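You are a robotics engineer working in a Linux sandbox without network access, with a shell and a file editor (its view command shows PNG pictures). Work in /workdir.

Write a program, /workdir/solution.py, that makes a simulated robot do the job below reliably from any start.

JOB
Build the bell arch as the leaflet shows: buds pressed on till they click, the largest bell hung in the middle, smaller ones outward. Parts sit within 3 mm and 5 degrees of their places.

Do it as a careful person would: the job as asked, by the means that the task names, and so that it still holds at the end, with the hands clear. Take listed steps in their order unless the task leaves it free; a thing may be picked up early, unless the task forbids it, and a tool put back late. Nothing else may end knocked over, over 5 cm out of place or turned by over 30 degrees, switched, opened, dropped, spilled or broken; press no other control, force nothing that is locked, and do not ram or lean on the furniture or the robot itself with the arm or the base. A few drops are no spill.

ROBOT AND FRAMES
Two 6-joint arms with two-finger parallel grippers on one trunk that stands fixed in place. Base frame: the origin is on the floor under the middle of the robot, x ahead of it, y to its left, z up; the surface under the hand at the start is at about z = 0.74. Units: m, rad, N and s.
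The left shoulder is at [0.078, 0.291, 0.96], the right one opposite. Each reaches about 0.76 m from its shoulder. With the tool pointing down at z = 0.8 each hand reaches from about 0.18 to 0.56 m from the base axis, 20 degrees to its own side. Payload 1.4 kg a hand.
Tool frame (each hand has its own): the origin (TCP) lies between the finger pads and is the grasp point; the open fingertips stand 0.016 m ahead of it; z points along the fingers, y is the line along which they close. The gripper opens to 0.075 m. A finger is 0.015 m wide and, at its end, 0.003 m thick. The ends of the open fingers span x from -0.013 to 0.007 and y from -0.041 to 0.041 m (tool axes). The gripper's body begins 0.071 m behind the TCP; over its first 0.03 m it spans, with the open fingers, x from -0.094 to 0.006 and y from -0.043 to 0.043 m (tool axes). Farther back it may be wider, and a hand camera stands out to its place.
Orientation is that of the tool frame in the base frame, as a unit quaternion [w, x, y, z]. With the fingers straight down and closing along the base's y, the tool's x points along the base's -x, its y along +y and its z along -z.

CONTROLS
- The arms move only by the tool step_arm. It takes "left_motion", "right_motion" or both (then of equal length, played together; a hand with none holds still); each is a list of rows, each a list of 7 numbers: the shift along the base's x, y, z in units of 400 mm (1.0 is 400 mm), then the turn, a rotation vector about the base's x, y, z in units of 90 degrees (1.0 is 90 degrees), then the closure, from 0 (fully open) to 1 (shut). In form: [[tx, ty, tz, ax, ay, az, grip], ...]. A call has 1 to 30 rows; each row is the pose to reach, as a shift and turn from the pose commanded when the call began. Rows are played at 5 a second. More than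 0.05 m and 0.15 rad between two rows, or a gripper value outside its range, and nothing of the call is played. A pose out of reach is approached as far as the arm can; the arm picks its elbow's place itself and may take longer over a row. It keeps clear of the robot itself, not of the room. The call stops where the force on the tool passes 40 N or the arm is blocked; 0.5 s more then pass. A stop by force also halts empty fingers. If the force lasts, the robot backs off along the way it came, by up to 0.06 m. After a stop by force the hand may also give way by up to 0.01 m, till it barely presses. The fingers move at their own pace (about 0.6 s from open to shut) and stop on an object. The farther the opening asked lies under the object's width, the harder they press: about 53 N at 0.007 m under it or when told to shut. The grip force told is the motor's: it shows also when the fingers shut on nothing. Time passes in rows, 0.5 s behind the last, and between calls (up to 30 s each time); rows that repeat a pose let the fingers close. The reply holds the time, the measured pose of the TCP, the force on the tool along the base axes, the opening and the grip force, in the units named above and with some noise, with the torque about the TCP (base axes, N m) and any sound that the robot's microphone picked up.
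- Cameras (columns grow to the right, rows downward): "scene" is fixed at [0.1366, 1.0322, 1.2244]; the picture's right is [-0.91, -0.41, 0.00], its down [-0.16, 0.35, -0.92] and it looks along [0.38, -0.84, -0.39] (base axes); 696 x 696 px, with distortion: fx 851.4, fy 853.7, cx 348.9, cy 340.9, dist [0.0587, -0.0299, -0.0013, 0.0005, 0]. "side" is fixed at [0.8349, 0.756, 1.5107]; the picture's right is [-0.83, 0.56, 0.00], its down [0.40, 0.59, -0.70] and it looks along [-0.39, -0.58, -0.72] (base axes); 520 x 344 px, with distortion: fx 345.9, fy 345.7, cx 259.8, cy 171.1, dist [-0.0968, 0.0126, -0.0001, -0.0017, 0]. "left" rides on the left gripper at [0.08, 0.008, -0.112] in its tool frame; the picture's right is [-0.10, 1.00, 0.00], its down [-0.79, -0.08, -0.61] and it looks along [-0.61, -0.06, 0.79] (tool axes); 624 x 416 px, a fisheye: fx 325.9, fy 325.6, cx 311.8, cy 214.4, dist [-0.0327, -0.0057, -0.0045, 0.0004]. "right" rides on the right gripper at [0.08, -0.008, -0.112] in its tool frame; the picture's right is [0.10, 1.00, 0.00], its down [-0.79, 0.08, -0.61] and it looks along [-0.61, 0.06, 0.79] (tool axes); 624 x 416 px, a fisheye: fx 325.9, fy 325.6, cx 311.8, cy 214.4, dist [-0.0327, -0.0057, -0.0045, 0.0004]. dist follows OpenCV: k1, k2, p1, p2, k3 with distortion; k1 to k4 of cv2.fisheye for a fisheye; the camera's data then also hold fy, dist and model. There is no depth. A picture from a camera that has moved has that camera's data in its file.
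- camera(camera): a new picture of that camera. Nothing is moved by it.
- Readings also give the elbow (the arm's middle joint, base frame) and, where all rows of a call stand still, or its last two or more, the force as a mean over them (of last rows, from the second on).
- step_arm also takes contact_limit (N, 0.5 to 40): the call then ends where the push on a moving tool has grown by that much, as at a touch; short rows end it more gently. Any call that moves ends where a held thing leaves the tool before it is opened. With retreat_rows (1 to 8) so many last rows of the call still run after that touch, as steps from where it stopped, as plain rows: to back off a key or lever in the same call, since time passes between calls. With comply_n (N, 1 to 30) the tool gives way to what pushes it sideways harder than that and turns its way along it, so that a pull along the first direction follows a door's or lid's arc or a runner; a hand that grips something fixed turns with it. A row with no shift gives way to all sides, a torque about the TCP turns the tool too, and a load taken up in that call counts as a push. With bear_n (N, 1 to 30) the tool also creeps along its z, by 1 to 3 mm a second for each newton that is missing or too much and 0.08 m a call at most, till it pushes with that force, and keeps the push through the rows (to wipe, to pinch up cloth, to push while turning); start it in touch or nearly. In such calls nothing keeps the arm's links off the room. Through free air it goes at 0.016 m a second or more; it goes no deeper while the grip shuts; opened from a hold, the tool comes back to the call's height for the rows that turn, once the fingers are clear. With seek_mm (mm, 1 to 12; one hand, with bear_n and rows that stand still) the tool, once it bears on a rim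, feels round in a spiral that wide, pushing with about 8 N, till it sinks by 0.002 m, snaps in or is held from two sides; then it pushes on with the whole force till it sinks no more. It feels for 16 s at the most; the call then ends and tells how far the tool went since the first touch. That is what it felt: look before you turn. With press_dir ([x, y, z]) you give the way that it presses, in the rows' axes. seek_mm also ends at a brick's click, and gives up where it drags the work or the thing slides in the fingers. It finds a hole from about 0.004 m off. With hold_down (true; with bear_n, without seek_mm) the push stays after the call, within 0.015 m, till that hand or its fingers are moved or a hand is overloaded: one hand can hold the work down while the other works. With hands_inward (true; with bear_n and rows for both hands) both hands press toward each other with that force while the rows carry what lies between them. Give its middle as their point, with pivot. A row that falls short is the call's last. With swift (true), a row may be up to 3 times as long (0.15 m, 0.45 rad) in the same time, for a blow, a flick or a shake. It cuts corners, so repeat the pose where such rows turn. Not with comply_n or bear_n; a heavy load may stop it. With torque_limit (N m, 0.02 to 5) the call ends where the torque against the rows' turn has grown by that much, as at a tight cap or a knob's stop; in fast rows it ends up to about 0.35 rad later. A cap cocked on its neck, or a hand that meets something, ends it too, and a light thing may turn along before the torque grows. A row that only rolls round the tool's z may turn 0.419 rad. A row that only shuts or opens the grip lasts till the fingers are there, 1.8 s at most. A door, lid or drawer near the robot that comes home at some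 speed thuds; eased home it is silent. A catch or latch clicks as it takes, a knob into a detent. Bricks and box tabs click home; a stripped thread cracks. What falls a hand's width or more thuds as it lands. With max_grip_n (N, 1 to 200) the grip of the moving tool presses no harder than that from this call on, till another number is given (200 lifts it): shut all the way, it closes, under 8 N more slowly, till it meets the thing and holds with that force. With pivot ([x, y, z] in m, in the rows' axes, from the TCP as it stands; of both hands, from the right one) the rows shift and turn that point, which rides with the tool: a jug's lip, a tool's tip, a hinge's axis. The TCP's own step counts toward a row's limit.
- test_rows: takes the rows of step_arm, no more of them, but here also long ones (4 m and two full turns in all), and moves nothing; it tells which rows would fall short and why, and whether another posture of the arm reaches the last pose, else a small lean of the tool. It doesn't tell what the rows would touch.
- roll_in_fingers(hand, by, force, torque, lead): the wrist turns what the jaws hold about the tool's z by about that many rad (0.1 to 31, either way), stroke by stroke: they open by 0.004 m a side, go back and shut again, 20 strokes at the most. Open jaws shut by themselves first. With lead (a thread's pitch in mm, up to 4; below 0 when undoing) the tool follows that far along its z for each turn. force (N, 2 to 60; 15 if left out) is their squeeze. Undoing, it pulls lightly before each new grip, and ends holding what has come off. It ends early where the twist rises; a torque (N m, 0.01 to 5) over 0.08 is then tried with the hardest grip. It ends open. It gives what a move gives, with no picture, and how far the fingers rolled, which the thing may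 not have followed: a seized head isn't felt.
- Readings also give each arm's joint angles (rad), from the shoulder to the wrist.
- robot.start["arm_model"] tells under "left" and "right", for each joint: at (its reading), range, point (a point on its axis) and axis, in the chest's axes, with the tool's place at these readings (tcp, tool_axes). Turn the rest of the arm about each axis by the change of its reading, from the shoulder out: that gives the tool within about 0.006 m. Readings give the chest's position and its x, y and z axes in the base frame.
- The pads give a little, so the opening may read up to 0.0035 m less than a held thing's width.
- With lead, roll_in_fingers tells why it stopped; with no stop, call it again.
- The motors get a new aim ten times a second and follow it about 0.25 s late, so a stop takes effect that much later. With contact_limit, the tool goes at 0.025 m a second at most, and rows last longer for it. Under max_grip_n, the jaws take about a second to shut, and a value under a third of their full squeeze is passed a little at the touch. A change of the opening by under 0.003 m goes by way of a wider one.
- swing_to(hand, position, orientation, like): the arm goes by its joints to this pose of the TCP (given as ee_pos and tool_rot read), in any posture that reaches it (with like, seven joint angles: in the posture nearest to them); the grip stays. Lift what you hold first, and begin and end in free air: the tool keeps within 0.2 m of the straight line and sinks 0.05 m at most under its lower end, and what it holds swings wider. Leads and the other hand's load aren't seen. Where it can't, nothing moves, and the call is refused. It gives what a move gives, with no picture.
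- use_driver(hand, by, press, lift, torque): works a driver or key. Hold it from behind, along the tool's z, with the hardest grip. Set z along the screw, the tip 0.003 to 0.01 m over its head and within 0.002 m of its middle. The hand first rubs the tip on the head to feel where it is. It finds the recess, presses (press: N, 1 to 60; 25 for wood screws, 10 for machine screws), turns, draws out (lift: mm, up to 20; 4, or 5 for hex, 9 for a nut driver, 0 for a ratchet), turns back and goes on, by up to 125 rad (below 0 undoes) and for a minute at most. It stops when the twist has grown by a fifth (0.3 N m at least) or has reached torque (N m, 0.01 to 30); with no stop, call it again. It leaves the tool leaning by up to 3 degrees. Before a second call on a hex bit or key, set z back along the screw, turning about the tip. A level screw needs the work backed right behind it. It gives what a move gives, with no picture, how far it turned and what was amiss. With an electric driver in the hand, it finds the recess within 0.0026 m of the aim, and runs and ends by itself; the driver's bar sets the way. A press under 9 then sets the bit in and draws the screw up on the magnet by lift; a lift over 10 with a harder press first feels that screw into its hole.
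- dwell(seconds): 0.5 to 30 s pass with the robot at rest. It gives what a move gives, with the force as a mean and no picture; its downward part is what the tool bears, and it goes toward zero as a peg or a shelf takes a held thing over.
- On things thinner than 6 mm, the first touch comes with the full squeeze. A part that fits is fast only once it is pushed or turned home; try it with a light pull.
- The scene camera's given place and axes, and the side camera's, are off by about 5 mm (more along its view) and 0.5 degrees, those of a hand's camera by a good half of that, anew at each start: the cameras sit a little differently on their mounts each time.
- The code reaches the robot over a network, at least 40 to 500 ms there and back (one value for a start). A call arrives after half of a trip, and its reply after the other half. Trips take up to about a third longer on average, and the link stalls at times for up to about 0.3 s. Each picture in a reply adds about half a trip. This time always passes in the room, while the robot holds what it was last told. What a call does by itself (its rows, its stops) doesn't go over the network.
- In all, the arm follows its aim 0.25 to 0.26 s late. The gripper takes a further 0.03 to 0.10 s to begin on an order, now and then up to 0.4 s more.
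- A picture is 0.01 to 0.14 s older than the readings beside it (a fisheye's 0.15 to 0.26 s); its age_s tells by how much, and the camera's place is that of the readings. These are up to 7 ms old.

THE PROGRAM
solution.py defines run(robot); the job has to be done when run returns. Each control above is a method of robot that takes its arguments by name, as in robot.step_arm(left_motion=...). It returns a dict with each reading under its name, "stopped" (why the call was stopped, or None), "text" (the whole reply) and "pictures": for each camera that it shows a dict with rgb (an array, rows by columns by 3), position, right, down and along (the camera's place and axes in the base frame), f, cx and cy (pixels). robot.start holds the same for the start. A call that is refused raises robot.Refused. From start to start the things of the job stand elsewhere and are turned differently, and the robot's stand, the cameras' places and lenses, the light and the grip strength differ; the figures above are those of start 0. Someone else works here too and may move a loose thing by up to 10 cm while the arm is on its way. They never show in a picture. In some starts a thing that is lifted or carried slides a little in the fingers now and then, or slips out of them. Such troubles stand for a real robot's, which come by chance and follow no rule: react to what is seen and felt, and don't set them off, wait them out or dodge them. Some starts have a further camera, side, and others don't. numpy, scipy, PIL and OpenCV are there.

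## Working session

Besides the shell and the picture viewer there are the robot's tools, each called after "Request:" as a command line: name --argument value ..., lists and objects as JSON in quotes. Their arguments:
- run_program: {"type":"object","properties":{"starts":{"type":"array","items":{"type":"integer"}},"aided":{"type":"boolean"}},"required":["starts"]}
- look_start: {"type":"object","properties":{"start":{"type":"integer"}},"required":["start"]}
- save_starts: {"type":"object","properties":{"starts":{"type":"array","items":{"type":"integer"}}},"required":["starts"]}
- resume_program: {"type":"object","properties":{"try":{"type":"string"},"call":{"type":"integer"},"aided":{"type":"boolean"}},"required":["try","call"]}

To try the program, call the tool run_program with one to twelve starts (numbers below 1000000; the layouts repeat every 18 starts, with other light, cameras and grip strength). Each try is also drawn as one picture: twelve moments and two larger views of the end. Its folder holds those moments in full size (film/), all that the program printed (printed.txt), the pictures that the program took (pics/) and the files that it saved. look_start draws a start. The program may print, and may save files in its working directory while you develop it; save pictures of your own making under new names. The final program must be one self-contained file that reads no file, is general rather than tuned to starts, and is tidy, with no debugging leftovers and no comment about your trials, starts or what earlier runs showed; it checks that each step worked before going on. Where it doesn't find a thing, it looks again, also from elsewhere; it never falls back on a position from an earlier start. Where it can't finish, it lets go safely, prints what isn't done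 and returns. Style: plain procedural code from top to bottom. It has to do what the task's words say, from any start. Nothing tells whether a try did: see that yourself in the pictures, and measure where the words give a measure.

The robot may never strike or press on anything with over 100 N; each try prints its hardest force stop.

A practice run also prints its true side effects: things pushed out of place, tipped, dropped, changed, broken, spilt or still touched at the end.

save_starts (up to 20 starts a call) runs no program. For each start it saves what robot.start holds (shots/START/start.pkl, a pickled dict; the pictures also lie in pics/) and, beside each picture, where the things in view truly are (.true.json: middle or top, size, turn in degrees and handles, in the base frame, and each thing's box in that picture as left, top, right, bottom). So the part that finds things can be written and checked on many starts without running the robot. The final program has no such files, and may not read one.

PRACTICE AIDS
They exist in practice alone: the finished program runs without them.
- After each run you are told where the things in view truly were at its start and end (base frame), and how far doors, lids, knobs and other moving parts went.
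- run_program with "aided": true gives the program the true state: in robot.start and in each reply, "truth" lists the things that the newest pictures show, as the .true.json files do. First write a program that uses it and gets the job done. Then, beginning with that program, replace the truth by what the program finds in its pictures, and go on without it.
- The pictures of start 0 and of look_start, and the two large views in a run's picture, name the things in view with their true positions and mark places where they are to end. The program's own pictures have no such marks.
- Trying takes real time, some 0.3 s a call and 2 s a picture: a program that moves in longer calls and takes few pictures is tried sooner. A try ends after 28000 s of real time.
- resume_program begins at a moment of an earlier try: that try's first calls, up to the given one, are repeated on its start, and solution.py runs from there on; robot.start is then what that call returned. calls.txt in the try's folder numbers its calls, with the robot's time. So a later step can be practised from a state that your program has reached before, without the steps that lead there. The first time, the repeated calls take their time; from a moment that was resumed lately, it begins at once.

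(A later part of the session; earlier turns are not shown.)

```bash
cd /workdir && cat src/85_plinth.py src/90_main.py src/30_paths.py; cat dev/exp_run.py dev/cfg.py
```

```text
# ---------------------------------------------------------------- bringing the plinth within reach
# The plinth is too wide for the fingers. It is pinched by the wall of a socket, and that end is lifted a little and drawn along.

WALL_GAP, TOW_LIFT, TOW_STROKE = 0.031, 0.01, 0.07


def socket_mouth(slot):
    return np.array([SOCKET_X, slot * SPAN, 35]) * MM


def lies_flat(job, T):
    return T[2, 2] > np.cos(3 * DEG) and all(on_board(job, apply(T, socket_mouth(slot)), -0.015) for slot in (-1, 1))


def laid_flat(T):
    return flat_frame(*T[:2, 3], FELT_TOP, yaw_of(T))


def can_build(job):
    """Whether the plinth lies flat on the board and the hands can reach all places of the arch."""
    plinth = things_of(job, "plinth")[0]
    bare = SimpleNamespace(**dict(vars(job), things=[plinth] + things_of(job, "leaflet")))
    return lies_flat(job, plinth.T) and all(choices(future, new_thing(kind, None), spot).risks.min() < 0.8
                                            for kind in STEPS for future in [when_due(bare, kind)] for spot in goals_of(future, kind))


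def towed(job, T, slot, by):
    """The plinth's pose when a socket is drawn by so much. It trails like a cart, more sharply while it overhangs the board."""
    axle = 0.34 if on_board(job, apply(T, socket_mouth(-slot)), 0.03) else 0.22
    for _ in range(10):
        T = nudged(T, np.r_[by, 0, 0, -slot * (by @ T[:3, 0]) / axle] / 10, socket_mouth(slot))
    return T


def wall_pinches(slot):
    """Tool poses, in the plinth's frame, with the corner of one fingertip deep in a socket and the other finger outside."""
    poses = []
    for outward, headings in ((slot * Y_AXIS, (0, np.pi)), (X_AXIS, (np.pi / 2, -np.pi / 2))):
        for heading, tilt in ((heading, tilt * DEG) for heading in headings for tilt in range(16, 53, 6)):
            R, sunk = tool_axes(heading, tilt), 0.007 * turn(2, heading) @ (np.cos(2 * tilt), 0, np.sin(2 * tilt))
            poses.append(frame(R, socket_mouth(slot) + (WALL_GAP / 2 - 0.001) * outward - sunk - R @ (0.0065, 0, 0.016)))
    return np.array(poses)


def best_hitch(job, T, slot, by, solids):
    """The mark, arm and tool pose that are best for drawing a socket by so much."""
    local = wall_pinches(slot)
    tools, ends = T @ local, towed(job, T, slot, by) @ local
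    ways = np.stack([tools, backed(tools), ends, backed(ends)], 1)
    return best_of(job, lambda arm: rate(job, arm, ways, np.full(len(local), WALL_GAP), solids) - 1.5 * np.abs(local[:, 2, 2] + 0.83), tools)


def plan_tow(job):
    """Short strokes (socket, shift, plinth's pose after) that bring the plinth behind the board's ribs.

    While one end is too far out to be reached, the other is drawn past its goal.
    """
    T, strokes = laid_flat(things_of(job, "plinth")[0].T), []
    goal = job.board @ (flat_frame(0.008, 0, 0, np.pi) if T[:3, 0] @ job.board[:3, 0] < -0.5 else flat_frame(0.035, 0, 0, 0))
    solids = fixed_solids("left") + solids_of(things_of(job, "leaflet")[0])
    for _ in range(15):
        misses = [(slot, (apply(goal, socket_mouth(slot) + past * slot * Y_AXIS) - apply(T, socket_mouth(slot))))
                  for past in (0.0, 0.035) for slot in (-1, 1)]
        misses = sorted(misses[:2], key=lambda miss: -np.linalg.norm(miss[1])) + misses[2:] * (not lies_flat(job, T))
        options = ((slot, unit(miss) * min(np.linalg.norm(miss), TOW_STROKE)) for slot, miss in misses
                   if np.linalg.norm(miss) > 0.012 and (lies_flat(job, T) or miss @ T[:3, 1] * slot > -0.3 * np.linalg.norm(miss)))
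        slot, by = next((option for option in options if best_hitch(job, T, *option, solids)[0] > 0.2), (0, None))
        if not slot:
            break
        T = towed(job, T, slot, by)
        strokes.append((slot, by, T))
    return strokes


def plan_clearing(job, strokes):
    """A move that takes a part out of the way of the plinth or of the hand that draws it, or None."""
    swept = [solid(T, (0, 0, 0.03), (0.05, 0.195, 0.05), 0.012) for _, _, T in strokes]
    swept += [solid(frame(), apply(T, socket_mouth(slot)) - back * by + (-0.06, 0, 0.17), (0.1, 0.06, 0.1), 0.012)
              for slot, by, T in strokes for back in (0, 1)]
    done = SimpleNamespace(**dict(vars(job), things=[new_thing("plinth", strokes[-1][2])] + job.things))
    for thing in (thing for thing in job.things if thing.kind in STEPS and thing.moves < 3):
        if gaps(apply(thing.T, job.shapes[thing.kind]["skin"])[None], 0.0, swept)[0] < 0:
            future = when_due(done, thing.kind)
            future.reserved = [(R, centre, half, 0.025) for R, centre, half, _ in swept]
            move = plan_route(future, thing, choices(job, thing, lying_at(thing.T)), [choices(future, thing, spot) for spot in goals_of(future, thing.kind)])
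            if move:
                return move
    return None


def refit_plinth(job, views, guesses, slot):
    """Fit the plinth from each of some poses, turning about a socket, and keep the best. False if the pictures show it at none."""
    plinth, tries = things_of(job, "plinth")[0], []
    for T in guesses:
        tilt = 0.008 if lies_flat(job, T) else 0.06
        tries.append(match_shape(job, plinth, T, views, [0.004, 0.004, 0.002 + tilt / 15, tilt, tilt, 0.04], (24, 12, 6, 3, 2), 300, 4.0, socket_mouth(slot)))
    found = best_match(tries)
    print("  plinth", [round(t["match"], 2) for t in tries])
    if found["match"] > 0.42:
        plinth.T = laid_flat(found["T"]) if lies_flat(job, found["T"]) else found["T"]
    return found["match"] > 0.42


def tow(job, slot, by):
    """One stroke, pulling till the soft arm has got there. The plinth is then looked at anew."""
    plinth = things_of(job, "plinth")[0]
    mark, arm, tool = best_hitch(job, plinth.T, slot, by, obstacles(job, job.arms["left"], plinth))
    grip = SimpleNamespace(gap=WALL_GAP, point=(inverse(plinth.T) @ tool)[:3, 3], widths=(0.011, 0.024), force=200)
    print("  hitch", round(mark, 2), arm.hand, np.arccos(-tool[2, 2]) / DEG)
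    if np.isinf(mark) or not take(job, SimpleNamespace(thing=plinth, hand=arm.hand, grip=grip, take=tool)):
        return
    start, local = plinth.T, inverse(plinth.T) @ pose(arm)
    for share in (0, 0, 0, 0.35, 0.7, 1, 1, 1):
        aim = shifted(towed(job, start, slot, share * by) @ local, TOW_LIFT * UP)
        if not (holds(arm) and glide(job, arm, aim, 0.006, touching=True)):
            break
    print("  drawn", misfit(pose(arm), aim) * np.repeat([1000, 1 / DEG], 3), arm.force, arm.opening)
    glide(job, arm, shifted(pose(arm), -1.2 * TOW_LIFT * UP), 0.004)
    let_go(job, arm, 0.006)
    views = [take_view(job, arm)]
    views += filter(None, [look_at(job, middle_of(plinth), views, 0.3)])
    guesses = [nudged(plinth.T, np.r_[0, 0, 0, 0, 0, yaw * DEG], socket_mouth(slot)) for yaw in (0, -5, 5)]
    if not refit_plinth(job, views, guesses + [laid_flat(T) for T in guesses] + [start], slot):
        lose(job, plinth)


def bring_plinth(job):
    """The first step of the leaflet. A plinth that lies too far out or askew is drawn in, as far as that succeeds."""
    while "plinth" not in missing(job) or search(job, "plinth"):
        strokes = plan_tow(job) if job.tows < 30 and not can_build(job) else []
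        if not strokes:
            return True
        job.tows += 1
        move = plan_clearing(job, strokes)
        if move:
            do_move(job, move)
        else:
            tow(job, *strokes[0][:2])
    return False


# ---------------------------------------------------------------- the job

STEPS = ("post", "lintel", "bud", "large", "medium", "small", "tiny")


def prepare(robot):
    """Look the table over, find the arms' errors and find the things."""
    shapes = make_shapes()
    job = SimpleNamespace(robot=robot, shapes=shapes, grips=usable_grips(shapes), things=[], refused=[], reserved=[],
                          early=False, lean=np.inf, tows=0, pops=0, arms={hand: new_arm(robot.start, hand) for hand in HANDS}, safe_height=0.86)
    views = survey(job)
    for hand in HANDS:
        calibrate_mount(job, job.arms[hand], [view for view in views if view["hand"] == hand])
    calibrate_arms(job, views)
    find_leaflet(job, views)
    find_things(job, views)
    return job


def left_to_do(job):
    return [kind for kind in STEPS if len(arch_parts(job, kind)) < KIT[kind]]


def next_move(job, kind):
    for thing in job.things:
        if thing.kind in BELLS and not thing.placed and thing.T[2, 2] < 0.9:
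            add_rim_grips(job, thing)
    return (kind in STEPS[:2] and plan_fetch(job)) or plan_move(job, kind)


def put_all_in(job, kind):
    """One step of the leaflet. False if it cannot be finished."""
    doubts = 0
    for _ in range(30):
        if not arch_parts(job, "post") and not bring_plinth(job):
            break
        loose = [thing for thing in things_of(job, kind) if not thing.placed]
        if kind not in left_to_do(job) or doubts > 1 or not (loose or search(job, kind)):
            break
        move = next_move(job, kind)
        if move:
            do_move(job, move)
        elif loose:
            print("no move", kind)
            doubts += 1
            lose(job, loose[0])
    return kind not in left_to_do(job)


def build_arch(job):
    """Take the steps in their order, and hang anew any bell that the last look does not find at its place."""
    if not all(search(job, kind) for kind in ("plinth", "post") if kind in missing(job)):
        return
    for _ in range(3):
        for kind in STEPS:
            if not put_all_in(job, kind):
                return
            press_buds(job)
        views = set_upright(job)
        for thing in arch_parts(job, *BELLS):
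            check_placed(job, thing, views)
        if not left_to_do(job) and not job.pops:
            return


def run(robot):
    job = prepare(robot)
    build_arch(job)
    for arm in job.arms.values():
        park(job, arm)
    for kind in left_to_do(job):
        print("Not done:", KIT[kind] - len(arch_parts(job, kind)), "of", KIT[kind], kind)
    for thing in arch_parts(job, *STEPS):
        if not thing.seen:
            print("Not done: a", thing.kind, "was not seen at its place")
    if job.pops:
        print("Not done: a bud came loose and did not click again")
    if job.lean > 0.003:
        print("Not done: the arch was not seen to stand upright")


# ---------------------------------------------------------------- clearance and paths

def finger_balls():
    rows = [(13, (-2, 4), 3), (6, (-8, 3), 3.5), (-2, (-14, -5, 3), 4), (-15, (-27, -14, 0), 6),
            (-30, (-45, -30, -15, -2), 9), (-50, (-84, -65, -45, -25, -6), 12)]
    return np.array([(x, r, z, r) for z, xs, r in rows for x in xs]) * MM


FINGER_BALLS = finger_balls()
HAND_BALLS = np.array([(x, y, -82, 18) for x in (-79, -45, -10) for y in (-27, 0, 27)]
                      + [(-44, 0, z, 33) for z in (-110, -140, -170, -200)]
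                      + [(x, 0, -120, 9) for x in (0, 15, 30, 45, 60)] + [(88, 0, -120, 21)]) * MM


def arm_balls(arm, q, opening, load=None):
    """Balls (x, y, z, radius) that cover the arm, for an array of postures. load: balls in the tool frame."""
    shoulder, elbow, fourth, wrist, B, T = links(arm.base, q)
    local = np.vstack([FINGER_BALLS, FINGER_BALLS * [1, -1, 1, 1], HAND_BALLS] + ([] if load is None else [load]))
    spread = np.sign(local[:, 1]) * (np.arange(len(local)) < 2 * len(FINGER_BALLS)) * np.reshape(opening, (-1, 1)) / 2
    centres = [local[:, :3] @ T[:, :3, :3].transpose(0, 2, 1) + T[:, None, :3, 3] + spread[..., None] * T[:, None, :3, 1]]
    radii = [local[:, 3]]
    for a, b, shares, radius in ((shoulder, elbow, (0.6, 0.8, 1.0), 0.045), (elbow, fourth, (0.25, 0.5, 0.75, 1.0), 0.04),
                                 (wrist, wrist + B[:, :, 0], (0.07,), 0.043)):
        centres.append(a[:, None] + np.array(shares)[:, None] * (b - a)[:, None])
        radii.append(np.full(len(shares), radius))
    return np.concatenate(centres, 1), np.concatenate(radii)


def solid(T, centre, half, radius=0.0):
    """A box (three half sizes) or an upright cylinder (radius, half height), grown by radius and given in the frame T."""
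    return T[:3, :3], apply(T, centre), np.asarray(half, float), radius


def gaps(centres, radii, solids, horizon=0.03):
    """The least distance, up to horizon, between any ball and any solid, for each posture."""
    least, radii = np.full(len(centres), horizon), np.broadcast_to(radii, centres.shape[1]).astype(np.float32)
    points = np.ascontiguousarray(centres.T, np.float32)
    low, high = (points.min(2, initial=9) - radii - horizon).T, (points.max(2, initial=-9) + radii + horizon).T
    for R, centre, half, radius in solids:
        reach = np.abs(R) @ half[[0, -2, -1]] + radius
        near = np.all((centre + reach > low) & (centre - reach < high), 1)
        if near.any():
            x, y, z = np.abs(np.tensordot(np.float32(R.T), points[:, near] - np.float32(centre)[:, None, None], 1))
            out = np.array([x, y, z] if len(half) == 3 else [np.sqrt(x * x + y * y), z]) - np.float32(half)[:, None, None]
            distance = np.sqrt((np.maximum(out, 0) ** 2).sum(0)) + np.minimum(out.max(0), 0)
            least = np.minimum(least, (distance - radii[near, None]).min(0) - radius)
    return least


def fixed_solids(hand):
    """The robot's own stand and mast, and the foot of this arm."""
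    base = frame()
    return [solid(base, (0, 0, 0.835), (0.162, 0.48, 0.03)),
            solid(base, (-0.07, 0, 1.2), (0, 0, 0.4), 0.05),
            solid(arm_base(hand), (0, 0, -0.04), (0, 0, 0.04), 0.05)]


def joint_line(a, b, step=0.03):
    count = int(np.ceil(np.abs((b - a) * [1.5, 1.5, 1.3, 0.9, 0.8, 0.5]).max() / step)) + 1
    return np.linspace(a, b, max(count, 2))


def plan_path(arm, start, goal, solids, opening, load=None, margin=0.025):
    """Corner postures of a clear way from start to goal, or None. Near its ends it may pass as close as they lie."""
    ends = np.array([start, goal])
    end_room = np.minimum(gaps(*arm_balls(arm, ends, opening, load), solids) - 0.002, margin)
    end_tcp = tool_pose(arm.base, ends)[:, :3, 3]

    def free(a, b):
        q = joint_line(a, b)
        away = np.linalg.norm(tool_pose(arm.base, q)[:, None, :3, 3] - end_tcp, axis=-1)
        need = np.minimum((end_room + 0.25 * away).min(1), margin)
        return np.all(gaps(*arm_balls(arm, q, opening, load), solids) >= need)

    def raised(q):
        T = tool_pose(arm.base, q)
        inward = unit((arm.base - T)[:3, 3] * [1, 1, 0])
        shifts = [h * UP + back * inward for h in (0.06, 0.12, 0.2) for back in (0.0, 0.07)]
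        options = solve_joints(arm.base, np.array([shifted(T, s) for s in shifts]))
        return [q] + [o for o in options if joint_room(arm, o) > 0.05 and free(q, o)]

    if free(start, goal):
        return [start, goal]
    pairs = sorted(((a, b) for bs in [raised(goal)] for a in raised(start) for b in bs),
                   key=lambda ab: np.abs(ab[0] - start).sum() + np.abs(ab[0] - ab[1]).sum() + np.abs(ab[1] - goal).sum())
    for a, b in pairs:
        if free(a, b):
            return [start, a, b, goal]
    rng = np.random.default_rng(0)
    trees = [[[start]] + [[start, a] for a, _ in pairs[-1:]], [[goal]] + [[goal, b] for _, b in pairs[-1:]]]
    low, high = [-1.4, -0.7, 0.7, 0.0, -0.9, -1.9], [1.4, 0.9, 2.1, 1.5, 0.9, 1.9]
    for attempt in range(500):
        grow, other = trees[attempt % 2], trees[1 - attempt % 2]
        aim = rng.uniform(low, high)
        branch = min(grow, key=lambda way: np.linalg.norm(way[-1] - aim))
        aim = branch[-1] + (aim - branch[-1]) * rng.uniform(0.1, 0.6)
        if not free(branch[-1], aim):
            continue
        grow.append(branch + [aim])
        meet = min(other, key=lambda way: np.linalg.norm(way[-1] - aim))
        if free(aim, meet[-1]):
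            way = (grow[-1] + meet[::-1])[::1 - 2 * (attempt % 2)]
            short = [0]
            while short[-1] < len(way) - 1:
                short.append(next(k for k in range(len(way) - 1, short[-1], -1)
                                  if k == short[-1] + 1 or free(way[short[-1]], way[k])))
            return [way[k] for k in short]
    return None


def timed(arm, corners, speed=1.0):
    """One posture for each row along the corners, slower at every corner."""
    rows = []
    for a, b in zip(corners[:-1], corners[1:]):
        if np.abs(b - a).max() < 1e-6:
            continue
        q = joint_line(a, b)
        T = tool_pose(arm.base, q)
        shift = np.linalg.norm(np.diff(T[:, :3, 3], axis=0), axis=1)
        swing = np.linalg.norm(rotvec(T[1:, :3, :3] @ T[:-1, :3, :3].transpose(0, 2, 1)), axis=1)
        length = np.r_[0, np.cumsum(np.maximum(np.maximum(shift / 0.042, swing / 0.135), np.abs(q[1] - q[0]).max() / 0.16))]
        steps = np.r_[0.5, np.ones(max(int(np.ceil(length[-1] / speed - 1)), 0)), 0.5]
        share = np.interp(np.cumsum(steps) / steps.sum() * length[-1], length, np.linspace(0, 1, len(q)))
        rows += list(a + share[:, None] * (b - a)) + [b]
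    return rows


# dev harness: logs, state dumps, resume
import sys,copy,pickle,os,time,traceback; sys.path.insert(0,'/workdir/dev')
from proxy import Proxy
import builtins; _dbg=open('dbg.txt','w')
def print(*a,**k):
    builtins.print(*a,**dict(k,file=_dbg,flush=True))
    if a and str(a[0]).startswith(('end','Traceback','EXC')): builtins.print(*a)
np.set_printoptions(precision=1,suppress=True,linewidth=200)
CFG=dict(resume=None,stop=None); exec(open('/workdir/dev/cfg.py').read(),CFG)
_do_move,_prepare,_take_view,_run=do_move,prepare,take_view,run
def _state(job): return copy.deepcopy({k:v for k,v in vars(job).items() if k not in('robot','shapes','grips')})
def do_move(job,move):
    pickle.dump(_state(job),open(f'state{job.robot.n}.pkl','wb')); g=move.grip
    print(f"#{job.robot.n} t{job.robot.clock:.0f} r{time.time()-job.robot.t0:.0f} {move.thing.kind} {'goal %d'%move.spot.slot if move.spot.goal else 'rest'} {move.hand} {g.name} {g.tilt} p{move.pitch} m{move.risk:.1f} from",(middle_of(move.thing)*1000).round(),flush=True)
    if CFG['stop']==move.thing.kind or job.robot.n>1150: raise RuntimeError('stop')
    return _do_move(job,move)
_tow,_lose,_set_upright=tow,lose,set_upright
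def tow(job,slot,by):
    pickle.dump(_state(job),open(f'state{job.robot.n}.pkl','wb')); P=things_of(job,'plinth')[0].T
    print(f"#{job.robot.n} t{job.robot.clock:.0f} tow",slot,by*1000,'from',(P[:3,3]*1000).round(),round(yaw_of(P)/DEG),round(np.arccos(P[2,2])/DEG,1)); return _tow(job,slot,by)
def lose(job,thing):
    n=job.robot.n; r=_lose(job,thing); print(f'  LOSE #{n}-{job.robot.n}',thing.kind,(middle_of(thing)*1000).round(),r and (middle_of(things_of(job,thing.kind)[-1])*1000).round()); return r
def set_upright(job):
    pickle.dump(_state(job),open(f'state{job.robot.n}.pkl','wb')); print(f'#{job.robot.n} upright'); return _set_upright(job)
def take_view(job,arm):
    job.robot.note('view',{'hand':arm.hand,'by':[f.name for f in traceback.extract_stack()[-4:-1]],'n':job.robot.n+1},_state(job))
    return _take_view(job,arm)
def prepare(robot):
    if not CFG['resume']:
        job=_prepare(robot); print('found',[(t.kind[:3],round(t.match*100)) for t in job.things],'missing',missing(job)); return job
    run_,n=CFG['resume']; robot.n=n
    return SimpleNamespace(robot=robot,shapes=make_shapes(),grips=usable_grips(make_shapes()),**pickle.load(open(f'/workdir/runs/{run_}/state{n}.pkl','rb')))
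_left_to_do=left_to_do; _LEFT=[None]
def left_to_do(job):
    _LEFT[0]=_left_to_do(job); return _LEFT[0]
def run(robot):
    robot=Proxy(robot)
    try: _run(robot)
    except Exception: print('EXC',traceback.format_exc()[-600:])
    print('end',robot.n,robot.clock,round(time.time()-robot.t0),'left',_LEFT[0])
resume=None
```

```bash
cd /workdir && cat dev/rv.py dev/t74.py dev/t75.py dev/t90.py; cat runs/015_start38/dbg.txt
```

```text
from lib import *
import copy
_f='/workdir/tmp/shapes.pkl'
if not os.path.exists(_f) or os.path.getmtime(_f)<max(os.path.getmtime(f'/workdir/src/{k}.py') for k in('15_sizes','20_shapes')): pickle.dump(make_shapes(),open(_f,'wb'))
SH=pickle.load(open(_f,'rb'))
class Run:
    def __init__(s,name):
        s.L=read(name); s.calls={}; s.views={}; n=0; last=None
        for e in s.L[1:]:
            if e[0]=='view':
                n=e[1]['n']-1; s.views[n+1]=dict(e[1],state=e[2])
                if last: s.views[last]['after']=e[2]
                last=n+1
            else: n+=1; s.calls[n]=e
    def job(s,n,after=False):
        v=s.views[n]; job=SimpleNamespace(shapes=SH,**copy.deepcopy(v['state'])); arm=job.arms[v['hand']]
        view=hand_view(job,arm,s.calls[n][2]['pictures'][v['hand']])
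        if after and 'after' in v:
            job=SimpleNamespace(shapes=SH,**copy.deepcopy(v['after'])); a=job.arms[v['hand']]; a.read,a.side=arm.read,arm.side; arm=a
        if arm.held is not None: arm.held.T=pose(arm)@arm.grasp
        return job,arm,view
    def truth(s,n): return s.calls[n][2].get('truth',[])
    def ls(s,a=0,b=9999): print(*[f"{n}:{v['hand'][0]}:{v['by'][-1]}" for n,v in s.views.items() if a<=n<=b])
    def pic(s,n,K=1,centre=None,size=None,after=True,plain=False):
        job,arm,view=s.job(n,after)
        im=draw(view,[] if plain else [(SH[t.kind],inverse(view['T'])@t.T,screens(job,view,t)) for t in job.things]+[(sh,T,[]) for sh,T in view['fingers']],K,flip=False)
        if size:
            c=np.array(centre if centre is not None else (312,250),float)
            if len(c)==3: c=pixels_of(view,c)
            c=(c*K).astype(int); im=np.pad(im,((size,size),(size,size),(0,0)))[c[1]+size//2:c[1]+size//2+size,c[0]+size//2:c[0]+size//2+size]
        im=np.ascontiguousarray(im[::-1,::-1]); cv2.putText(im,str(n),(3,14),0,.5,(255,255,255),1); return im
    def moves(s,a,b):
        for n in range(a,b+1):
            name,kw,r=s.calls[n]
            if name!='step_arm': print(n,name); continue
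            h='left' if 'left_motion' in kw else 'right'; m=np.array(kw[h+'_motion'])
            print(n,h[0],len(m),(m[-1,:3]*400).round(1),(m[-1,3:6]*90).round(1),'->',(np.array(r[h+'_ee_pos'])*1000).round(1),'F',r[h+'_ft_force'],'w',round(r[h+'_gripper_width']*1000,1),r['stopped'] or '',{k:v for k,v in r.items() if not k.startswith(('left','right','chest')) and k not in('stopped','clock','truth','pictures','taken') or ' hand ' in k} or '',{k:v for k,v in kw.items() if 'motion' not in k} or '')
def history(R,names,a=0,b=9999):
    seen={}
    for n in sorted(R.views):
        for t in R.truth(n):
            if any(k in t['name'] for k in names) and a<=n<=b:
                key=(t['name'],tuple(t['centre']),t.get('tilt'))
                if key not in seen: seen[key]=n; print(n,t['name'][-8:],[round(v*1000) for v in t['centre']],t['yaw'],t.get('tilt'),end=' | ')
    print()
from rv import *
def mv(R,a,b):
    for n in range(a,b+1):
        name,kw,r=R.calls[n]
        if name!='step_arm': print(n,name,[(kind_of(t['name']),[round(v*1000) for v in t['centre']],t.get('tilt')) for t in r.get('truth',[]) if KIND in t['name']]); continue
        h='left' if 'left_motion' in kw else 'right'; m=np.array(kw[h+'_motion'])
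        print(n,h[0],len(m),(np.array(r[h+'_ee_pos'])*1000).round(),'F',np.round(r[h+'_ft_force']),'w',round(r[h+'_gripper_width']*1000,1),r[h+'_gripper_force'],(r['stopped'] or '')[:90],r.get('heard',''),[k[:60] for k in r if ' hand ' in k] or '')
if __name__=='__main__':
  for spec in sys.argv[1:]:
    run,KIND,a,b=spec.split(':'); print('==',spec); mv(Run(run),int(a),int(b))
from rv import *
def track(R):
    """true commanded joints by integrating rows; returns per call (hand, cmd rows, read)"""
    st=R.L[0][2]; C={h:tool_pose(arm_base(h),read_joints(st,h)) for h in HANDS}; rd={h:read_joints(st,h) for h in HANDS}; out={}
    for n,(name,kw,r) in R.calls.items():
        if name!='step_arm': continue
        h='left' if 'left_motion' in kw else 'right'; m=np.array(kw[h+'_motion'])
        T=frame(rotation(m[:,3:6]*np.pi/2)@C[h][:3,:3],C[h][:3,3]+0.4*m[:,:3]); q=read_joints(r,h); q0=solve_joints(arm_base(h),C[h])
        whole=not r['stopped'] and not any(' hand ' in k for k in r)
        C[h]=T[-1] if whole else tool_pose(arm_base(h),q)
        out[n]=(h,q0,solve_joints(arm_base(h),T),rd[h],q,whole); rd[h]=q
    return out
if __name__=='__main__':
  np.set_printoptions(precision=1,suppress=True,sign=' ')
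  for spec in sys.argv[1:]:
    run,a,b=spec.split(':'); R=Run(run); o=track(R); print(spec)
    for n in range(int(a),int(b)+1):
        if n in o:
            h,c0,c,r0,r,w=o[n]; print(n,len(c),'read',r[1:4]/DEG,'dcmd',(c[-1]-c0)[:5]/DEG,'dread',(r-r0)[:5]/DEG,'lag',(c[-1]-r)[:5]/DEG)
        elif n in R.views:
            arm=R.views[n]['state']['arms'][R.views[n]['hand']]; print(n,'believed lag',(arm.command-arm.read)[:5]/DEG)
from rv import *
R=Run(sys.argv[1]); ns=[int(a) for a in sys.argv[2:]]; ns=[min(k for k in R.views if k>=n) for n in ns]
sheet([R.pic(n,1) for n in ns],'a',3,1)
found [('lea', 0), ('pli', 63), ('lin', 70), ('pos', 51), ('pos', 63), ('med', 57), ('sma', 51), ('tin', 60), ('med', 61), ('sma', 63), ('bud', 63), ('bud', 60), ('lar', 57), ('tin', 59)] missing []
#28 t45 r172 post goal -1 left pin 27 p0.0 m0.2 from [527. 558. 838.]
  take [-1.2 -0.6 -1.9] 8.7 0.48
  lower 0 0 True [ 2.1 -1.5  7.9] [-1.6  1.1  0.8] []
  home 1.2 [ 0.3  0.2 -1.2] [4.4 2.3 2.6]
  home -0.2 [ 0.8 -0.5  0.2] [1.3 1.5 5.8]
  down 0.7
  check post 0.65 193 [ 0.4 -0.3  0.6] [ 0.1  0.1 -0. ]
#55 t100 r264 post goal 1 right belly 58 p0.0 m0.4 from [ 432. -178.  838.]
  take [-0.5 -0.4 -0.5] 25.2 0.74
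  lower 0 0 False [-5.6 -5.6 -0.5] [-4.5 -4.2  6.5] []
  lower -1 0 True [2.  1.9 7.4] [ 0.1 -0.1  2.6] []
  home -0.8 [0.9 0.5 0.8] [-2.4 -1.   6.3]
  home -0.4 [-0.3 -0.3  0.4] [-3.4 -3.3  7.7]
  down 0.6
  check post 0.71 204 [-2.5 -1.8  0.8] [ 0.2 -0.2 -0. ]
#100 t156 r387 lintel rest left crest 0 p0.0 m0.4 from [308. 208. 784.]
  take [ 0.5 -0.1  1. ] 7.6 0.61
#121 t197 r459 lintel goal 0 left hooks 16 p0.0 m0.2 from [291. 241. 778.]
  take [0.7 0.8 0.4] 46.5 0.6
  lower 0 0 True [ 1.9 -1.7 15. ] [-3.4  1.  -2.4] []
  home 4.0 [ 0.   0.3 -2.9] [ 7.1 -3.4 -0.7]
  home 0.8 [ 0.2 -0.4 -0.6] [ 7.  -1.5  0.7]
  down -0.2
  check lintel 0.53 810 [ 1.1 -1.  -1. ] [0.1 0.8 0.2]
#156 t244 r560 bud goal 1 left base 30 p0.0 m0.2 from [426. 549. 772.]
  take [-1.2  0.3 -0.1] 20.7 0.83
  lower 0 0 True [-3.   0.5 11.3] [-6.9  4.2 -2.8] ['snap']
  check bud 0.55 84 [-0.4 -0.3  0.1] [-0.  -0.1  0. ]
#185 t287 r656 bud rest right side 114 p0.0 m1.3 from [563. -91. 750.]
  take [-0.3 -0.5  0.1] 20.7 0.53
#206 t336 r726 bud goal -1 left side -44 p0.0 m0.8 from [296.  60. 771.]
  take [-0.4 -0.4 -0.2] 20.7 0.38
  lower 0 0 False [-8.1 10.1  0.8] [-1.7 -0.7  6. ] ['pop']
  lower -1 0 False [-2.9  4.3  3.1] [-1.4 -1.5  3.4] ['pop']
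  lower 1 0 False [-4.6  8.   2.9] [-3.3 -5.2  3. ] ['pop']
  lower 0 0 False [-5.2  6.9  2.2] [-2.5 -1.7  3.5] ['pop']
  lower 0 1 False [-5.1  6.3  2.2] [-2.6 -3.6  3. ] ['pop']
  lower 0 -1 True [-5.9  8.8  1.9] [-2.4 -2.7  2.6] ['pop', 'snap']
  check bud 0.5 77 [0.3 1.1 2.2] [-0.2 -0.2  0. ]
#296 t466 r1083 large rest left skirt 142 p0.0 m1.4 from [455. 689. 755.]
  take [-1.6  0.  -0.8] 40.6 0.74
#319 t517 r1166 large rest left skirt 79 p30.0 m1.1 from [289. 361. 777.]
  take [-1.   0.9 -0.2] 32.8 0.65
#340 t561 r1237 large goal 0 left ring 30 p12.0 m0.2 from [336. 181. 779.]
  take [-1.4  1.2 -0.3] 21.6 0.77
  hang [1.6 0.1 2.1]
  check large 0.0 0 [0. 0. 0.] [0. 0. 0.]
  check large 0.74 53 [ 2.2 -1.  -0.8] [0.8 0.4 0. ]
  take [-0.4 -0.6  0.1] 20.4 0.55
  pressed 0 [-6.1  3.8  2.6]    snap
#385 t634 r1385 medium goal -1 left ring 20 p0.0 m0.4 from [347. 562. 771.]
  take [-1.1 -2.2  0.8] 21.3 0.75
  hang [-2.1  0.2  3.8]
  check medium 0.51 29 [ 0.   0.8 -0. ] [-2.3  0.1 -1.8]
  check medium 0.75 43 [ 1.4 -0.4 -0.3] [-0.2 -0.5  0. ]
#413 t678 r1468 medium rest right ring 30 p0.0 m0.6 from [ 492. -193.  772.]
  take [-0.2 -0.8 -0.1] 21.6 0.76
#432 t711 r1525 medium goal 1 left ring 20 p0.0 m0.4 from [373.   0. 773.]
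  take [-0.7  1.1 -0.2] 21.3 0.72
  hang [-1.2 -0.   4.2]
  check medium 0.58 19 [-0.2 -0.2  0.3] [ 0.1 -0.7  1. ]
  check medium 0.77 47 [ 4.1 -1.4 -0.6] [1.2 2.5 0. ]
#465 t769 r1624 small goal -2 left ring 30 p0.0 m0.3 from [285. 511. 770.]
  take [-0.9 -0.5 -0.1] 21.3 0.78
  hang [-1.3  0.2  2.5]
  check small 0.67 8 [ 0.1 -0.9  0. ] [ 1.5  0.1 -0.3]
  check small 0.86 38 [ 4.6  0.8 -0.6] [-0.8  3.   0. ]
#491 t810 r1698 small goal 2 left ring 20 p0.0 m0.4 from [273. -11. 771.]
  take [ 0.3  0.7 -0.7] 21.3 0.66
  hang [-1.2  1.1  5.8]
  check small 0.61 32 [-0.3  0.1 -0.4] [-0.3  1.5  4.9]
  take [-1.3 -0.3  0.6] 20.7 0.59
  pressed 1 [-1.5  1.8  6.5]    
  take [-1.7 -0.7 -0.7] 21.0 0.3
  pressed 1 [-4.  -0.9  2.3]    
  take [-1.  -0.3 -0.8] 20.7 0.58
  pressed 1 [-3.6  4.4  2.6]    
  LOSE #570-657 bud [410. 361. 957.] False
#657 t1157 r2195 tiny goal -3 left ring 30 p0.0 m0.4 from [288. -66. 769.]
  take [-0.5  1.4 -2.1] 21.3 0.78
  hang [-2.8 -1.5  4.3]
  check tiny 0.81 20 [ 1.2  0.2 -1.2] [-0.6  3.8 -0.4]
  check tiny 0.62 86 [ 0.1  0.7 -0. ] [-0.1 -0.5 -1.2]
#685 t1206 r2286 tiny rest right ring 30 p0.0 m0.6 from [ 354. -211.  769.]
  take [-1.3  1.1  0.3] 21.3 0.76
#707 t1241 r2340 tiny goal 3 left ring 20 p0.0 m0.4 from [373. -61. 770.]
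  take [-0.5  1.4  0.4] 21.3 0.74
  hang [1.5 0.4 0.4]
  check tiny 0.68 35 [-0.5 -0.4  0.2] [ 0.   1.3 -2.2]
  take [0.4 0.5 1.2] 20.7 0.49
  pressed 3 [-3.3  2.1  3.3]    
  take [-1.3 -1.4 -2.6] 0.0 0.49
#776 upright
  crest 1.2393073983753877 left [-0.3  0.  -0.9]
  lean 0.19 [ 2.6 -0.  -0.1] 0.2639462653313897
  pushed [-4.  -0.3 -1.9] [-3.4  1.6 -4.2]
  lean 0.52 [ 3.8 -0.2  0.2] 0.15783576292334683
  lean 0.58 [-0.3 -0.3  0.5] 0.1900258135141625
  check medium 0.52 41 [-12.5  -0.3  -3.2] [ -0.3 -18.   -0.1]
  check medium 0.75 52 [ 3.2 -1.7 -0.2] [0.8 2.6 0. ]
  check small 0.8 29 [ 4.1  0.5 -0.6] [-0.2  6.  -0. ]
  check small 0.85 44 [ 4.  -1.   0.1] [0.4 1.1 0. ]
  check tiny 0.89 24 [1.6 1.4 0.1] [-1.   2.2  0. ]
  check tiny 0.91 36 [ 4.1  0.8 -0.1] [-1.1  3.1  0. ]
  check medium 0.61 34 [ 5.4 -0.8 -0.9] [-0.6  6.6  0. ]
  check small 0.63 27 [ 4.1 -1.2 -0.8] [-0.2  6.   0. ]
  check small 0.85 16 [ 2.1 -0.2  1.1] [-1.5  3.6  0. ]
  check small 0.71 40 [ 5.  -1.8  0.8] [ 1.1  4.7 -0. ]
  check large 0.69 42 [1.  0.4 0.6] [-1.2  1.4  0. ]
  check tiny 0.74 19 [ 3.3 -2.2 -0.6] [2.6 5.8 0. ]
  check tiny 0.75 27 [ 3.4 -3.3  0.6] [2.4 5.2 0. ]
  check tiny 0.77 32 [ 4.9 -2.1  0.9] [ 1.4  6.1 -0. ]
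  take [-2.  -0.7  1.5] 21.0 0.61
  pressed 3 [-2.8  3.3  2.4]    
  take [-0.9  0.2  0.3] 21.0 0.61
  pressed 3 [0.3 1.  3.3]    
  take [-0.3  0.6  1.5] 20.7 0.58
  pressed 3 [-2.7  3.2  1.4]    
Not done: 1 of 2 bud
Not done: a bud came loose and did not click again
end 915 1615.3 2907 left ['bud']
```

```bash
cd /workdir && cat runs/015_start50/dbg.txt | tail -60; cat src/20_shapes.py | sed -n 1,179p
```

```text
  check post 0.59 217 [-0.7 -0.4  1.2] [-0.2  0.2 -0. ]
#268 t452 r917 lintel goal 0 left hooks 16 p0.0 m0.1 from [325. 143. 774.]
  take [-0.6  0.6 -0.2] 46.6 0.65
  lower 0 0 False [ 0.2 -2.1  7.2] [-5.7  0.9  8.2] []
  lower -1 0 False [ 1.9  6.9 10.5] [-1.4  0.8  2.8] []
  lower 1 0 False [-5.4  0.2  6.9] [-6.7  2.7  6.1] []
  lower 0 0 True [ 1.1 -0.  11.7] [-2.   1.1 -2.1] []
  home 5.6 [ 2.2 -0.8 -4.8] [ 6.8 -3.4 -0.8]
  home 0.1 [2.  0.  0.3] [ 7.2 -2.7  0.3]
  down 0.3
  check lintel 0.57 702 [-0.1 -0.3 -0.7] [-0.1  0.4  0. ]
#338 t557 r1129 bud goal 1 right base 30 p0.0 m0.2 from [ 466. -252.  772.]
  take [-2.9  0.3 -1.8] 20.3 0.65
  lower 0 0 True [-0.3  0.8 11.2] [-3.  -1.7  0.5] []
  check bud 0.44 89 [ 0.2 -0.6  1.1] [ 0.   0.2 -0. ]
#367 t604 r1224 bud goal -1 left base 30 p0.0 m0.2 from [610. 502. 771.]
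  take [-0.9 -0.4 -1.5] 20.3 0.63
  lower 0 0 True [ 0.6 -0.4  5.8] [-1.8 -0.1  1.2] []
  check bud 0.66 86 [0.2 0.1 0.3] [-0.3 -0.4 -0. ]
#399 t655 r1316 large goal 0 left ring 20 p0.0 m0.2 from [463. 588. 774.]
  take [1.3 0.2 1.7] 21.4 0.57
  hang [-0.7  0.4  2.2]
  check large 0.0 0 [0. 0. 0.] [0. 0. 0.]
  check large 0.7 58 [ 1.6 -1.2  0.1] [ 1.9  0.9 -0. ]
#431 t708 r1406 medium rest left ring 40 p0.0 m0.6 from [385. 389. 771.]
  take [-0.4 -0.9 -0.3] 21.4 0.85
#449 t739 r1460 medium goal -1 left ring 20 p0.0 m0.4 from [350. 385. 774.]
  take [-0.6 -0.6 -0.3] 21.4 0.73
  hang [-0.1 -1.3  0.5]
  check medium 0.8 22 [-1.1  0.2  0.2] [ 0.1 -2.2 -4.5]
  check medium 0.74 46 [ 4.1  0.1 -0.2] [-1.3  4.1  0. ]
#479 t790 r1547 medium rest right ring 30 p0.0 m0.7 from [ 624. -233.  771.]
  take [-4.8 -0.2 -7.7] 21.0 0.59
#503 t832 r1612 medium goal 1 left ring 30 p12.0 m0.5 from [466. -95. 774.]
  take [-0.9  0.2  1. ] 21.4 0.73
  hang [-1.5 -0.4  2.6]
  check medium 0.66 30 [ 1.7 -0.1 -1.7] [-0.1  5.4  0.3]
  check medium 0.75 44 [ 0.4 -0.7  0.1] [-0.  -3.8  0. ]
#536 t900 r1715 small goal -2 left ring 30 p0.0 m0.3 from [513. 502. 772.]
  take [0.4 0.2 0.8] 21.3 0.74
  hang [-0.1 -0.1  0.6]
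  check small 0.49 10 [-0.6 -1.1 -0.2] [ 1.3 -0.7  0. ]
  check small 0.7 37 [4.4 0.2 0.3] [ 1.8  5.4 -0. ]
#565 t951 r1794 small goal 2 left ring 20 p0.0 m0.5 from [388. 511. 770.]
  take [-0.1 -0.6  0.4] 21.3 0.75
  hang [-13.5   0.1   1.9]
  failed 0.0034 []
  LOSE #607-623 small [498.  86. 909.] [679. 145. 751.]
#626 t1071 r2044 small rest left rim 0 p0.0 m3.0 from [679. 145. 751.]
#626 t1071 r2093 small rest left rim 0 p0.0 m6.5 from [679. 145. 751.]
#626 t1071 r2146 small rest left rim 0 p0.0 m18.3 from [679. 145. 751.]
#626 t1071 r2193 small rest left rim 0 p0.0 m57.5 from [679. 145. 751.]
no move small
  LOSE #626-631 small [679. 145. 751.] [677. 139. 751.]
no move small
  LOSE #631-636 small [677. 139. 751.] [681. 140. 750.]
Not done: 1 of 2 small
Not done: 2 of 2 tiny
Not done: the arch was not seen to stand upright
end 637 1164.3 2370 left ['small', 'tiny']


# ---------------------------------------------------------------- shapes of the parts (in mm)
# A shape lists the edges that a camera can see of it and a grid of the space that it fills.
# Long things have y along their length and x away from the viewer; turned things have z as their axis.

WOOD, BRASS, FELT, DARK, GREY, CREASE, PAPER = range(7)
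X_AXIS, Y_AXIS = np.eye(3)[:2]


def along(points, step=1.0):
    """Points spaced along a polyline, with its direction at each."""
    points = np.asarray(points, float)
    spots, ways = [], []
    for a, b in zip(points[:-1], points[1:]):
        count = max(int(round(np.linalg.norm(b - a) / step)), 1)
        spots.append(a + (np.arange(count)[:, None] + 0.5) / count * (b - a))
        ways.append(np.tile(unit(b - a), (count, 1)))
    return np.vstack(spots), np.vstack(ways)


def edge(spots, ways, face_a, face_b, stuff, inner=CREASE, outward=None):
    """An edge between two faces. stuff lies inside it where it is an outline, inner where both faces show."""
    outward = np.add(face_a, face_b) if outward is None else outward
    columns = [np.broadcast_to(c, (len(spots), np.shape(c)[-1])) for c in (spots, ways, face_a, face_b, outward, [stuff, inner])]
    return {"edges": np.hstack(columns)}


def circle(radius, count):
    angle = np.arange(count) * 2 * np.pi / count
    out = np.c_[np.cos(angle), np.sin(angle), np.zeros(count)]
    return radius * out, out, np.cross(UP, out)


def lathe(profile, stuff):
    """A turned body from its (radius, height) corners."""
    profile = np.array(profile, float)
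    spots, ways = along(profile, 0.8)
    normals = unit(np.diff(profile, axis=0)[:, ::-1] * [1, -1])
    pieces = [{"cones": np.c_[spots, ways[:, 1], -ways[:, 0], np.full(len(spots), stuff)],
               "fills": [lambda p, grow: (np.hypot(p[..., 0], p[..., 1]) < np.interp(p[..., 2], *profile[1:-1, ::-1].T) + grow)
                         & (np.abs(p[..., 2] - profile[[0, -1], 1].mean()) < np.ptp(profile[:, 1]) / 2 + grow)]}]
    for (radius, height), a, b in zip(profile[1:-1], normals[:-1], normals[1:]):
        if a[0] * b[1] - a[1] * b[0] > 0:
            ring, out, way = circle(radius, int(7 * radius) + 6)
            pieces.append(edge(ring + height * UP, way, a[0] * out + a[1] * UP, b[0] * out + b[1] * UP, stuff,
                               CREASE if a @ b < 0.5 and stuff == WOOD else -1))
    return pieces


def wire(points, radius):
    spots, ways = along(points, 0.8)
    return [{"wires": np.c_[spots, ways, np.full(len(spots), radius)],
             "balls": np.c_[spots, np.full(len(spots), radius)]}]


def slab(front, back, top, bottom):
    """A wooden slab between two values of x, with a flat underside and an upper outline of (y, z) corners."""
    top = np.array(top, float)
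    corners = np.vstack([[top[0, 0], bottom], top, [top[-1, 0], bottom], [top[0, 0], bottom]])
    normals = np.c_[np.zeros(len(corners) - 1), unit(np.diff(corners, axis=0)[:, ::-1] * [-1, 1])]
    pieces = [{"fills": [lambda p, grow: (np.abs(p[..., 0] - (front + back) / 2) < (back - front) / 2 + grow)
                         & (np.abs(p[..., 1] - top[[0, -1], 0].mean()) < np.ptp(top[:, 0]) / 2 + grow)
                         & (p[..., 2] > bottom - 0.6) & (p[..., 2] < np.interp(p[..., 1], *top.T) + grow)]}]
    for k, normal in enumerate(normals):
        for x, face in ((front, -X_AXIS), (back, X_AXIS)):
            pieces.append(edge(*along([(x, *corners[k]), (x, *corners[k + 1])], 1.5), face, normal, WOOD))
        if normal @ normals[k - 1] < 0.3:
            pieces.append(edge(*along([(front, *corners[k]), (back, *corners[k])]), normal, normals[k - 1], WOOD))
    return pieces


def block(x, y, length_x, length_y, bottom, top):
    return slab(x - length_x / 2, x + length_x / 2, [(y - length_y / 2, top), (y + length_y / 2, top)], bottom)


def hole(centre, radius):
    ring, out, way = circle(radius, 48)
    return [edge(ring + centre, way, UP, UP, DARK, DARK, out)]


def build(pieces, grid=True):
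    shape = {}
    for key, width, lengths in (("edges", 17, [0, 1, 2]), ("cones", 5, [0, 1]), ("wires", 7, [0, 1, 2, 6])):
        shape[key] = np.vstack([np.zeros((0, width))] + [piece[key] for piece in pieces if key in piece])
        shape[key][:, lengths] *= MM
    if grid:
        spots = np.vstack([shape["edges"][:, :3], shape["wires"][:, :3]]) / MM
        low, high = np.floor(spots.min(0)) - 4, np.ceil(spots.max(0)) + 4
        cell = float(np.ceil((np.prod(high - low) / 3e6) ** 0.5))
        cells = np.stack(np.meshgrid(*[np.arange(a, b + 1, cell, dtype=np.float32) for a, b in zip(low, high)], indexing="ij"), -1)
        filled = np.zeros(cells.shape[:3], np.uint8)
        for level, grow in ((1, 1.5), (2, -0.9 * cell)):
            for piece in pieces:
                for fill in piece.get("fills", []):
                    filled[fill(cells, grow)] = level
                for ball in piece.get("balls", []):
                    near = tuple(slice(max(c - 4, 0), c + 5) for c in np.round((ball[:3] - low) / cell).astype(int))
                    filled[near][np.linalg.norm(cells[near] - ball[:3], axis=-1) < ball[3] + grow] = level
        shape.update(grid=filled, low=low * MM, high=high * MM, cell=cell * MM)
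        core = cells[filled == 2]
        shape["core"] = core[np.random.default_rng(0).integers(len(core), size=60)] * MM if len(core) else None
        shape["area"] = (len(core) * cell ** 3) ** (2 / 3)
    spots = np.vstack([shape["edges"][:, :3], shape["wires"][:, :3]]
                      + [circle(radius, 8)[0] + height * UP for radius, height in shape["cones"][::8, :2]])
    spacing = 0.006 + 0.03 * np.ptp(spots, axis=0).max()
    shape["spots"], shape["skin"] = spots, spots[np.unique(spots // spacing, axis=0, return_index=True)[1]]
    return shape


def bell_pieces(radius, height):
    body = height - BELL_HEAD
    skirt = [(radius * r, body * z) for r, z in BELL_SKIRT]
    ring = circle(RING_RADIUS, 36)[0][:, [2, 0, 1]] + (height - RING_RADIUS - RING_WIRE) * UP
    return (lathe([(0, 0)] + skirt + [(BELL_NECK, body), (BELL_NECK, body + 3.5), (0, body + 3.5)], BRASS)
            + wire(np.vstack([ring, ring[:1]]), RING_WIRE))


def post_pieces():
    pieces = lathe(POST_PROFILE, WOOD)
    for height, outward in ((POST_BAND[0], -UP), (POST_BAND[1], UP)):
        ring, out, way = circle(POST_PROFILE[3][0], 80)
        pieces.append(edge(ring + height * UP, way, out, out, BRASS, BRASS, outward))
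    return pieces


def plinth_pieces():
    return (block(0, 0, 99.7, 389.4, 0, PLINTH_STEP) + block(0, 0, *PLINTH_TOP, PLINTH_STEP, 35)
            + [piece for side in (-1, 1) for piece in hole((SOCKET_X, side * SPAN, 35), SOCKET_RADIUS)])


def lintel_pieces():
    crest = [(-y, z) for y, z in CREST[::-1]] + CREST[1:]
    pieces = block(0, 0, BAR[0], 370, 0, BAR[1]) + slab(*CREST_X, crest, BAR[1])
    for side in (-1, 1):
        pieces += hole((0, side * SPAN, BAR[1]), BORE_RADIUS)
    for k in range(-3, 4):
        pieces += wire([(x, k * HOOK_PITCH, z) for x, z in HOOK], HOOK_WIRE)
    return pieces


def board_pieces():
    x, y = FELT_HALF
    corners = np.array([(-x, -y, 0), (x, -y, 0), (x, y, 0), (-x, y, 0), (-x, -y, 0)])
    spots, ways = along(corners, 2.0)
    pieces = [edge(spots, ways, UP, UP, FELT, FELT, np.cross(ways, UP))]
    for side in (-1, 1):
        pieces += block(CUP[0], side * CUP[1], CUP[2], CUP[2], 0, CUP[3]) + hole((CUP[0], side * CUP[1], CUP[3]), CUP[4])
    return pieces


def leaflet_pieces():
    """The card that leans back from its front edge, which lies along y."""
    half, run, height = LEAFLET[0] / 2, LEAFLET[1], LEAFLET[2]
    spots, ways = along([(run, half, height), (0, half, 0), (0, -half, 0), (run, -half, height)], 4.0)
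    face = unit((-height, 0, run))
    return [edge(spots, ways, face, face, PAPER, PAPER, np.cross(ways, face)),
            {"fills": [lambda p, grow: (p[..., 0] > p[..., 2] * run / height + 2) & (np.abs(p[..., 1]) < half + grow)]}]


def finger_pieces(side):
    """One finger, its inner face at y = 0."""
    pieces = []
    for points, outward in ((FINGER_OUTER, (0.3, 1, 0.6)), (FINGER_INNER, (0, -1, 0.3))):
        corners, outward = np.array(points) * [1, side, 1], np.array(outward) * [1, side, 1]
        pieces += [edge(*along(corners[:-2]), X_AXIS, -X_AXIS, GREY, GREY, outward), edge(*along(corners[-3:]), UP, UP, -1, -1)]
    heights, thick = np.array(FINGER_OUTER)[:0:-1, [2, 1]].T
    depths, back = np.array(FINGER_INNER)[:0:-1, [2, 0]].T
    pieces.append({"fills": [lambda p, grow: (side * p[..., 1] > -grow) & (side * p[..., 1] < np.interp(p[..., 2], heights, thick) + grow)
                             & (p[..., 0] < 6.4 + grow) & (p[..., 0] > np.interp(p[..., 2], depths, back) - grow) & (p[..., 2] < 16 + grow)]})
    return pieces


def make_shapes():
    shapes = {kind: build(bell_pieces(*size)) for kind, size in BELLS.items()}
    shapes.update(post=build(post_pieces()), bud=build(lathe(BUD_PROFILE, BRASS)), plinth=build(plinth_pieces()),
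                  lintel=build(lintel_pieces()), board=build(board_pieces()), leaflet=build(leaflet_pieces()),
                  finger_a=build(finger_pieces(1)), finger_b=build(finger_pieces(-1)), stand=build(block(0, 0, *STAND)))
    return shapes
```

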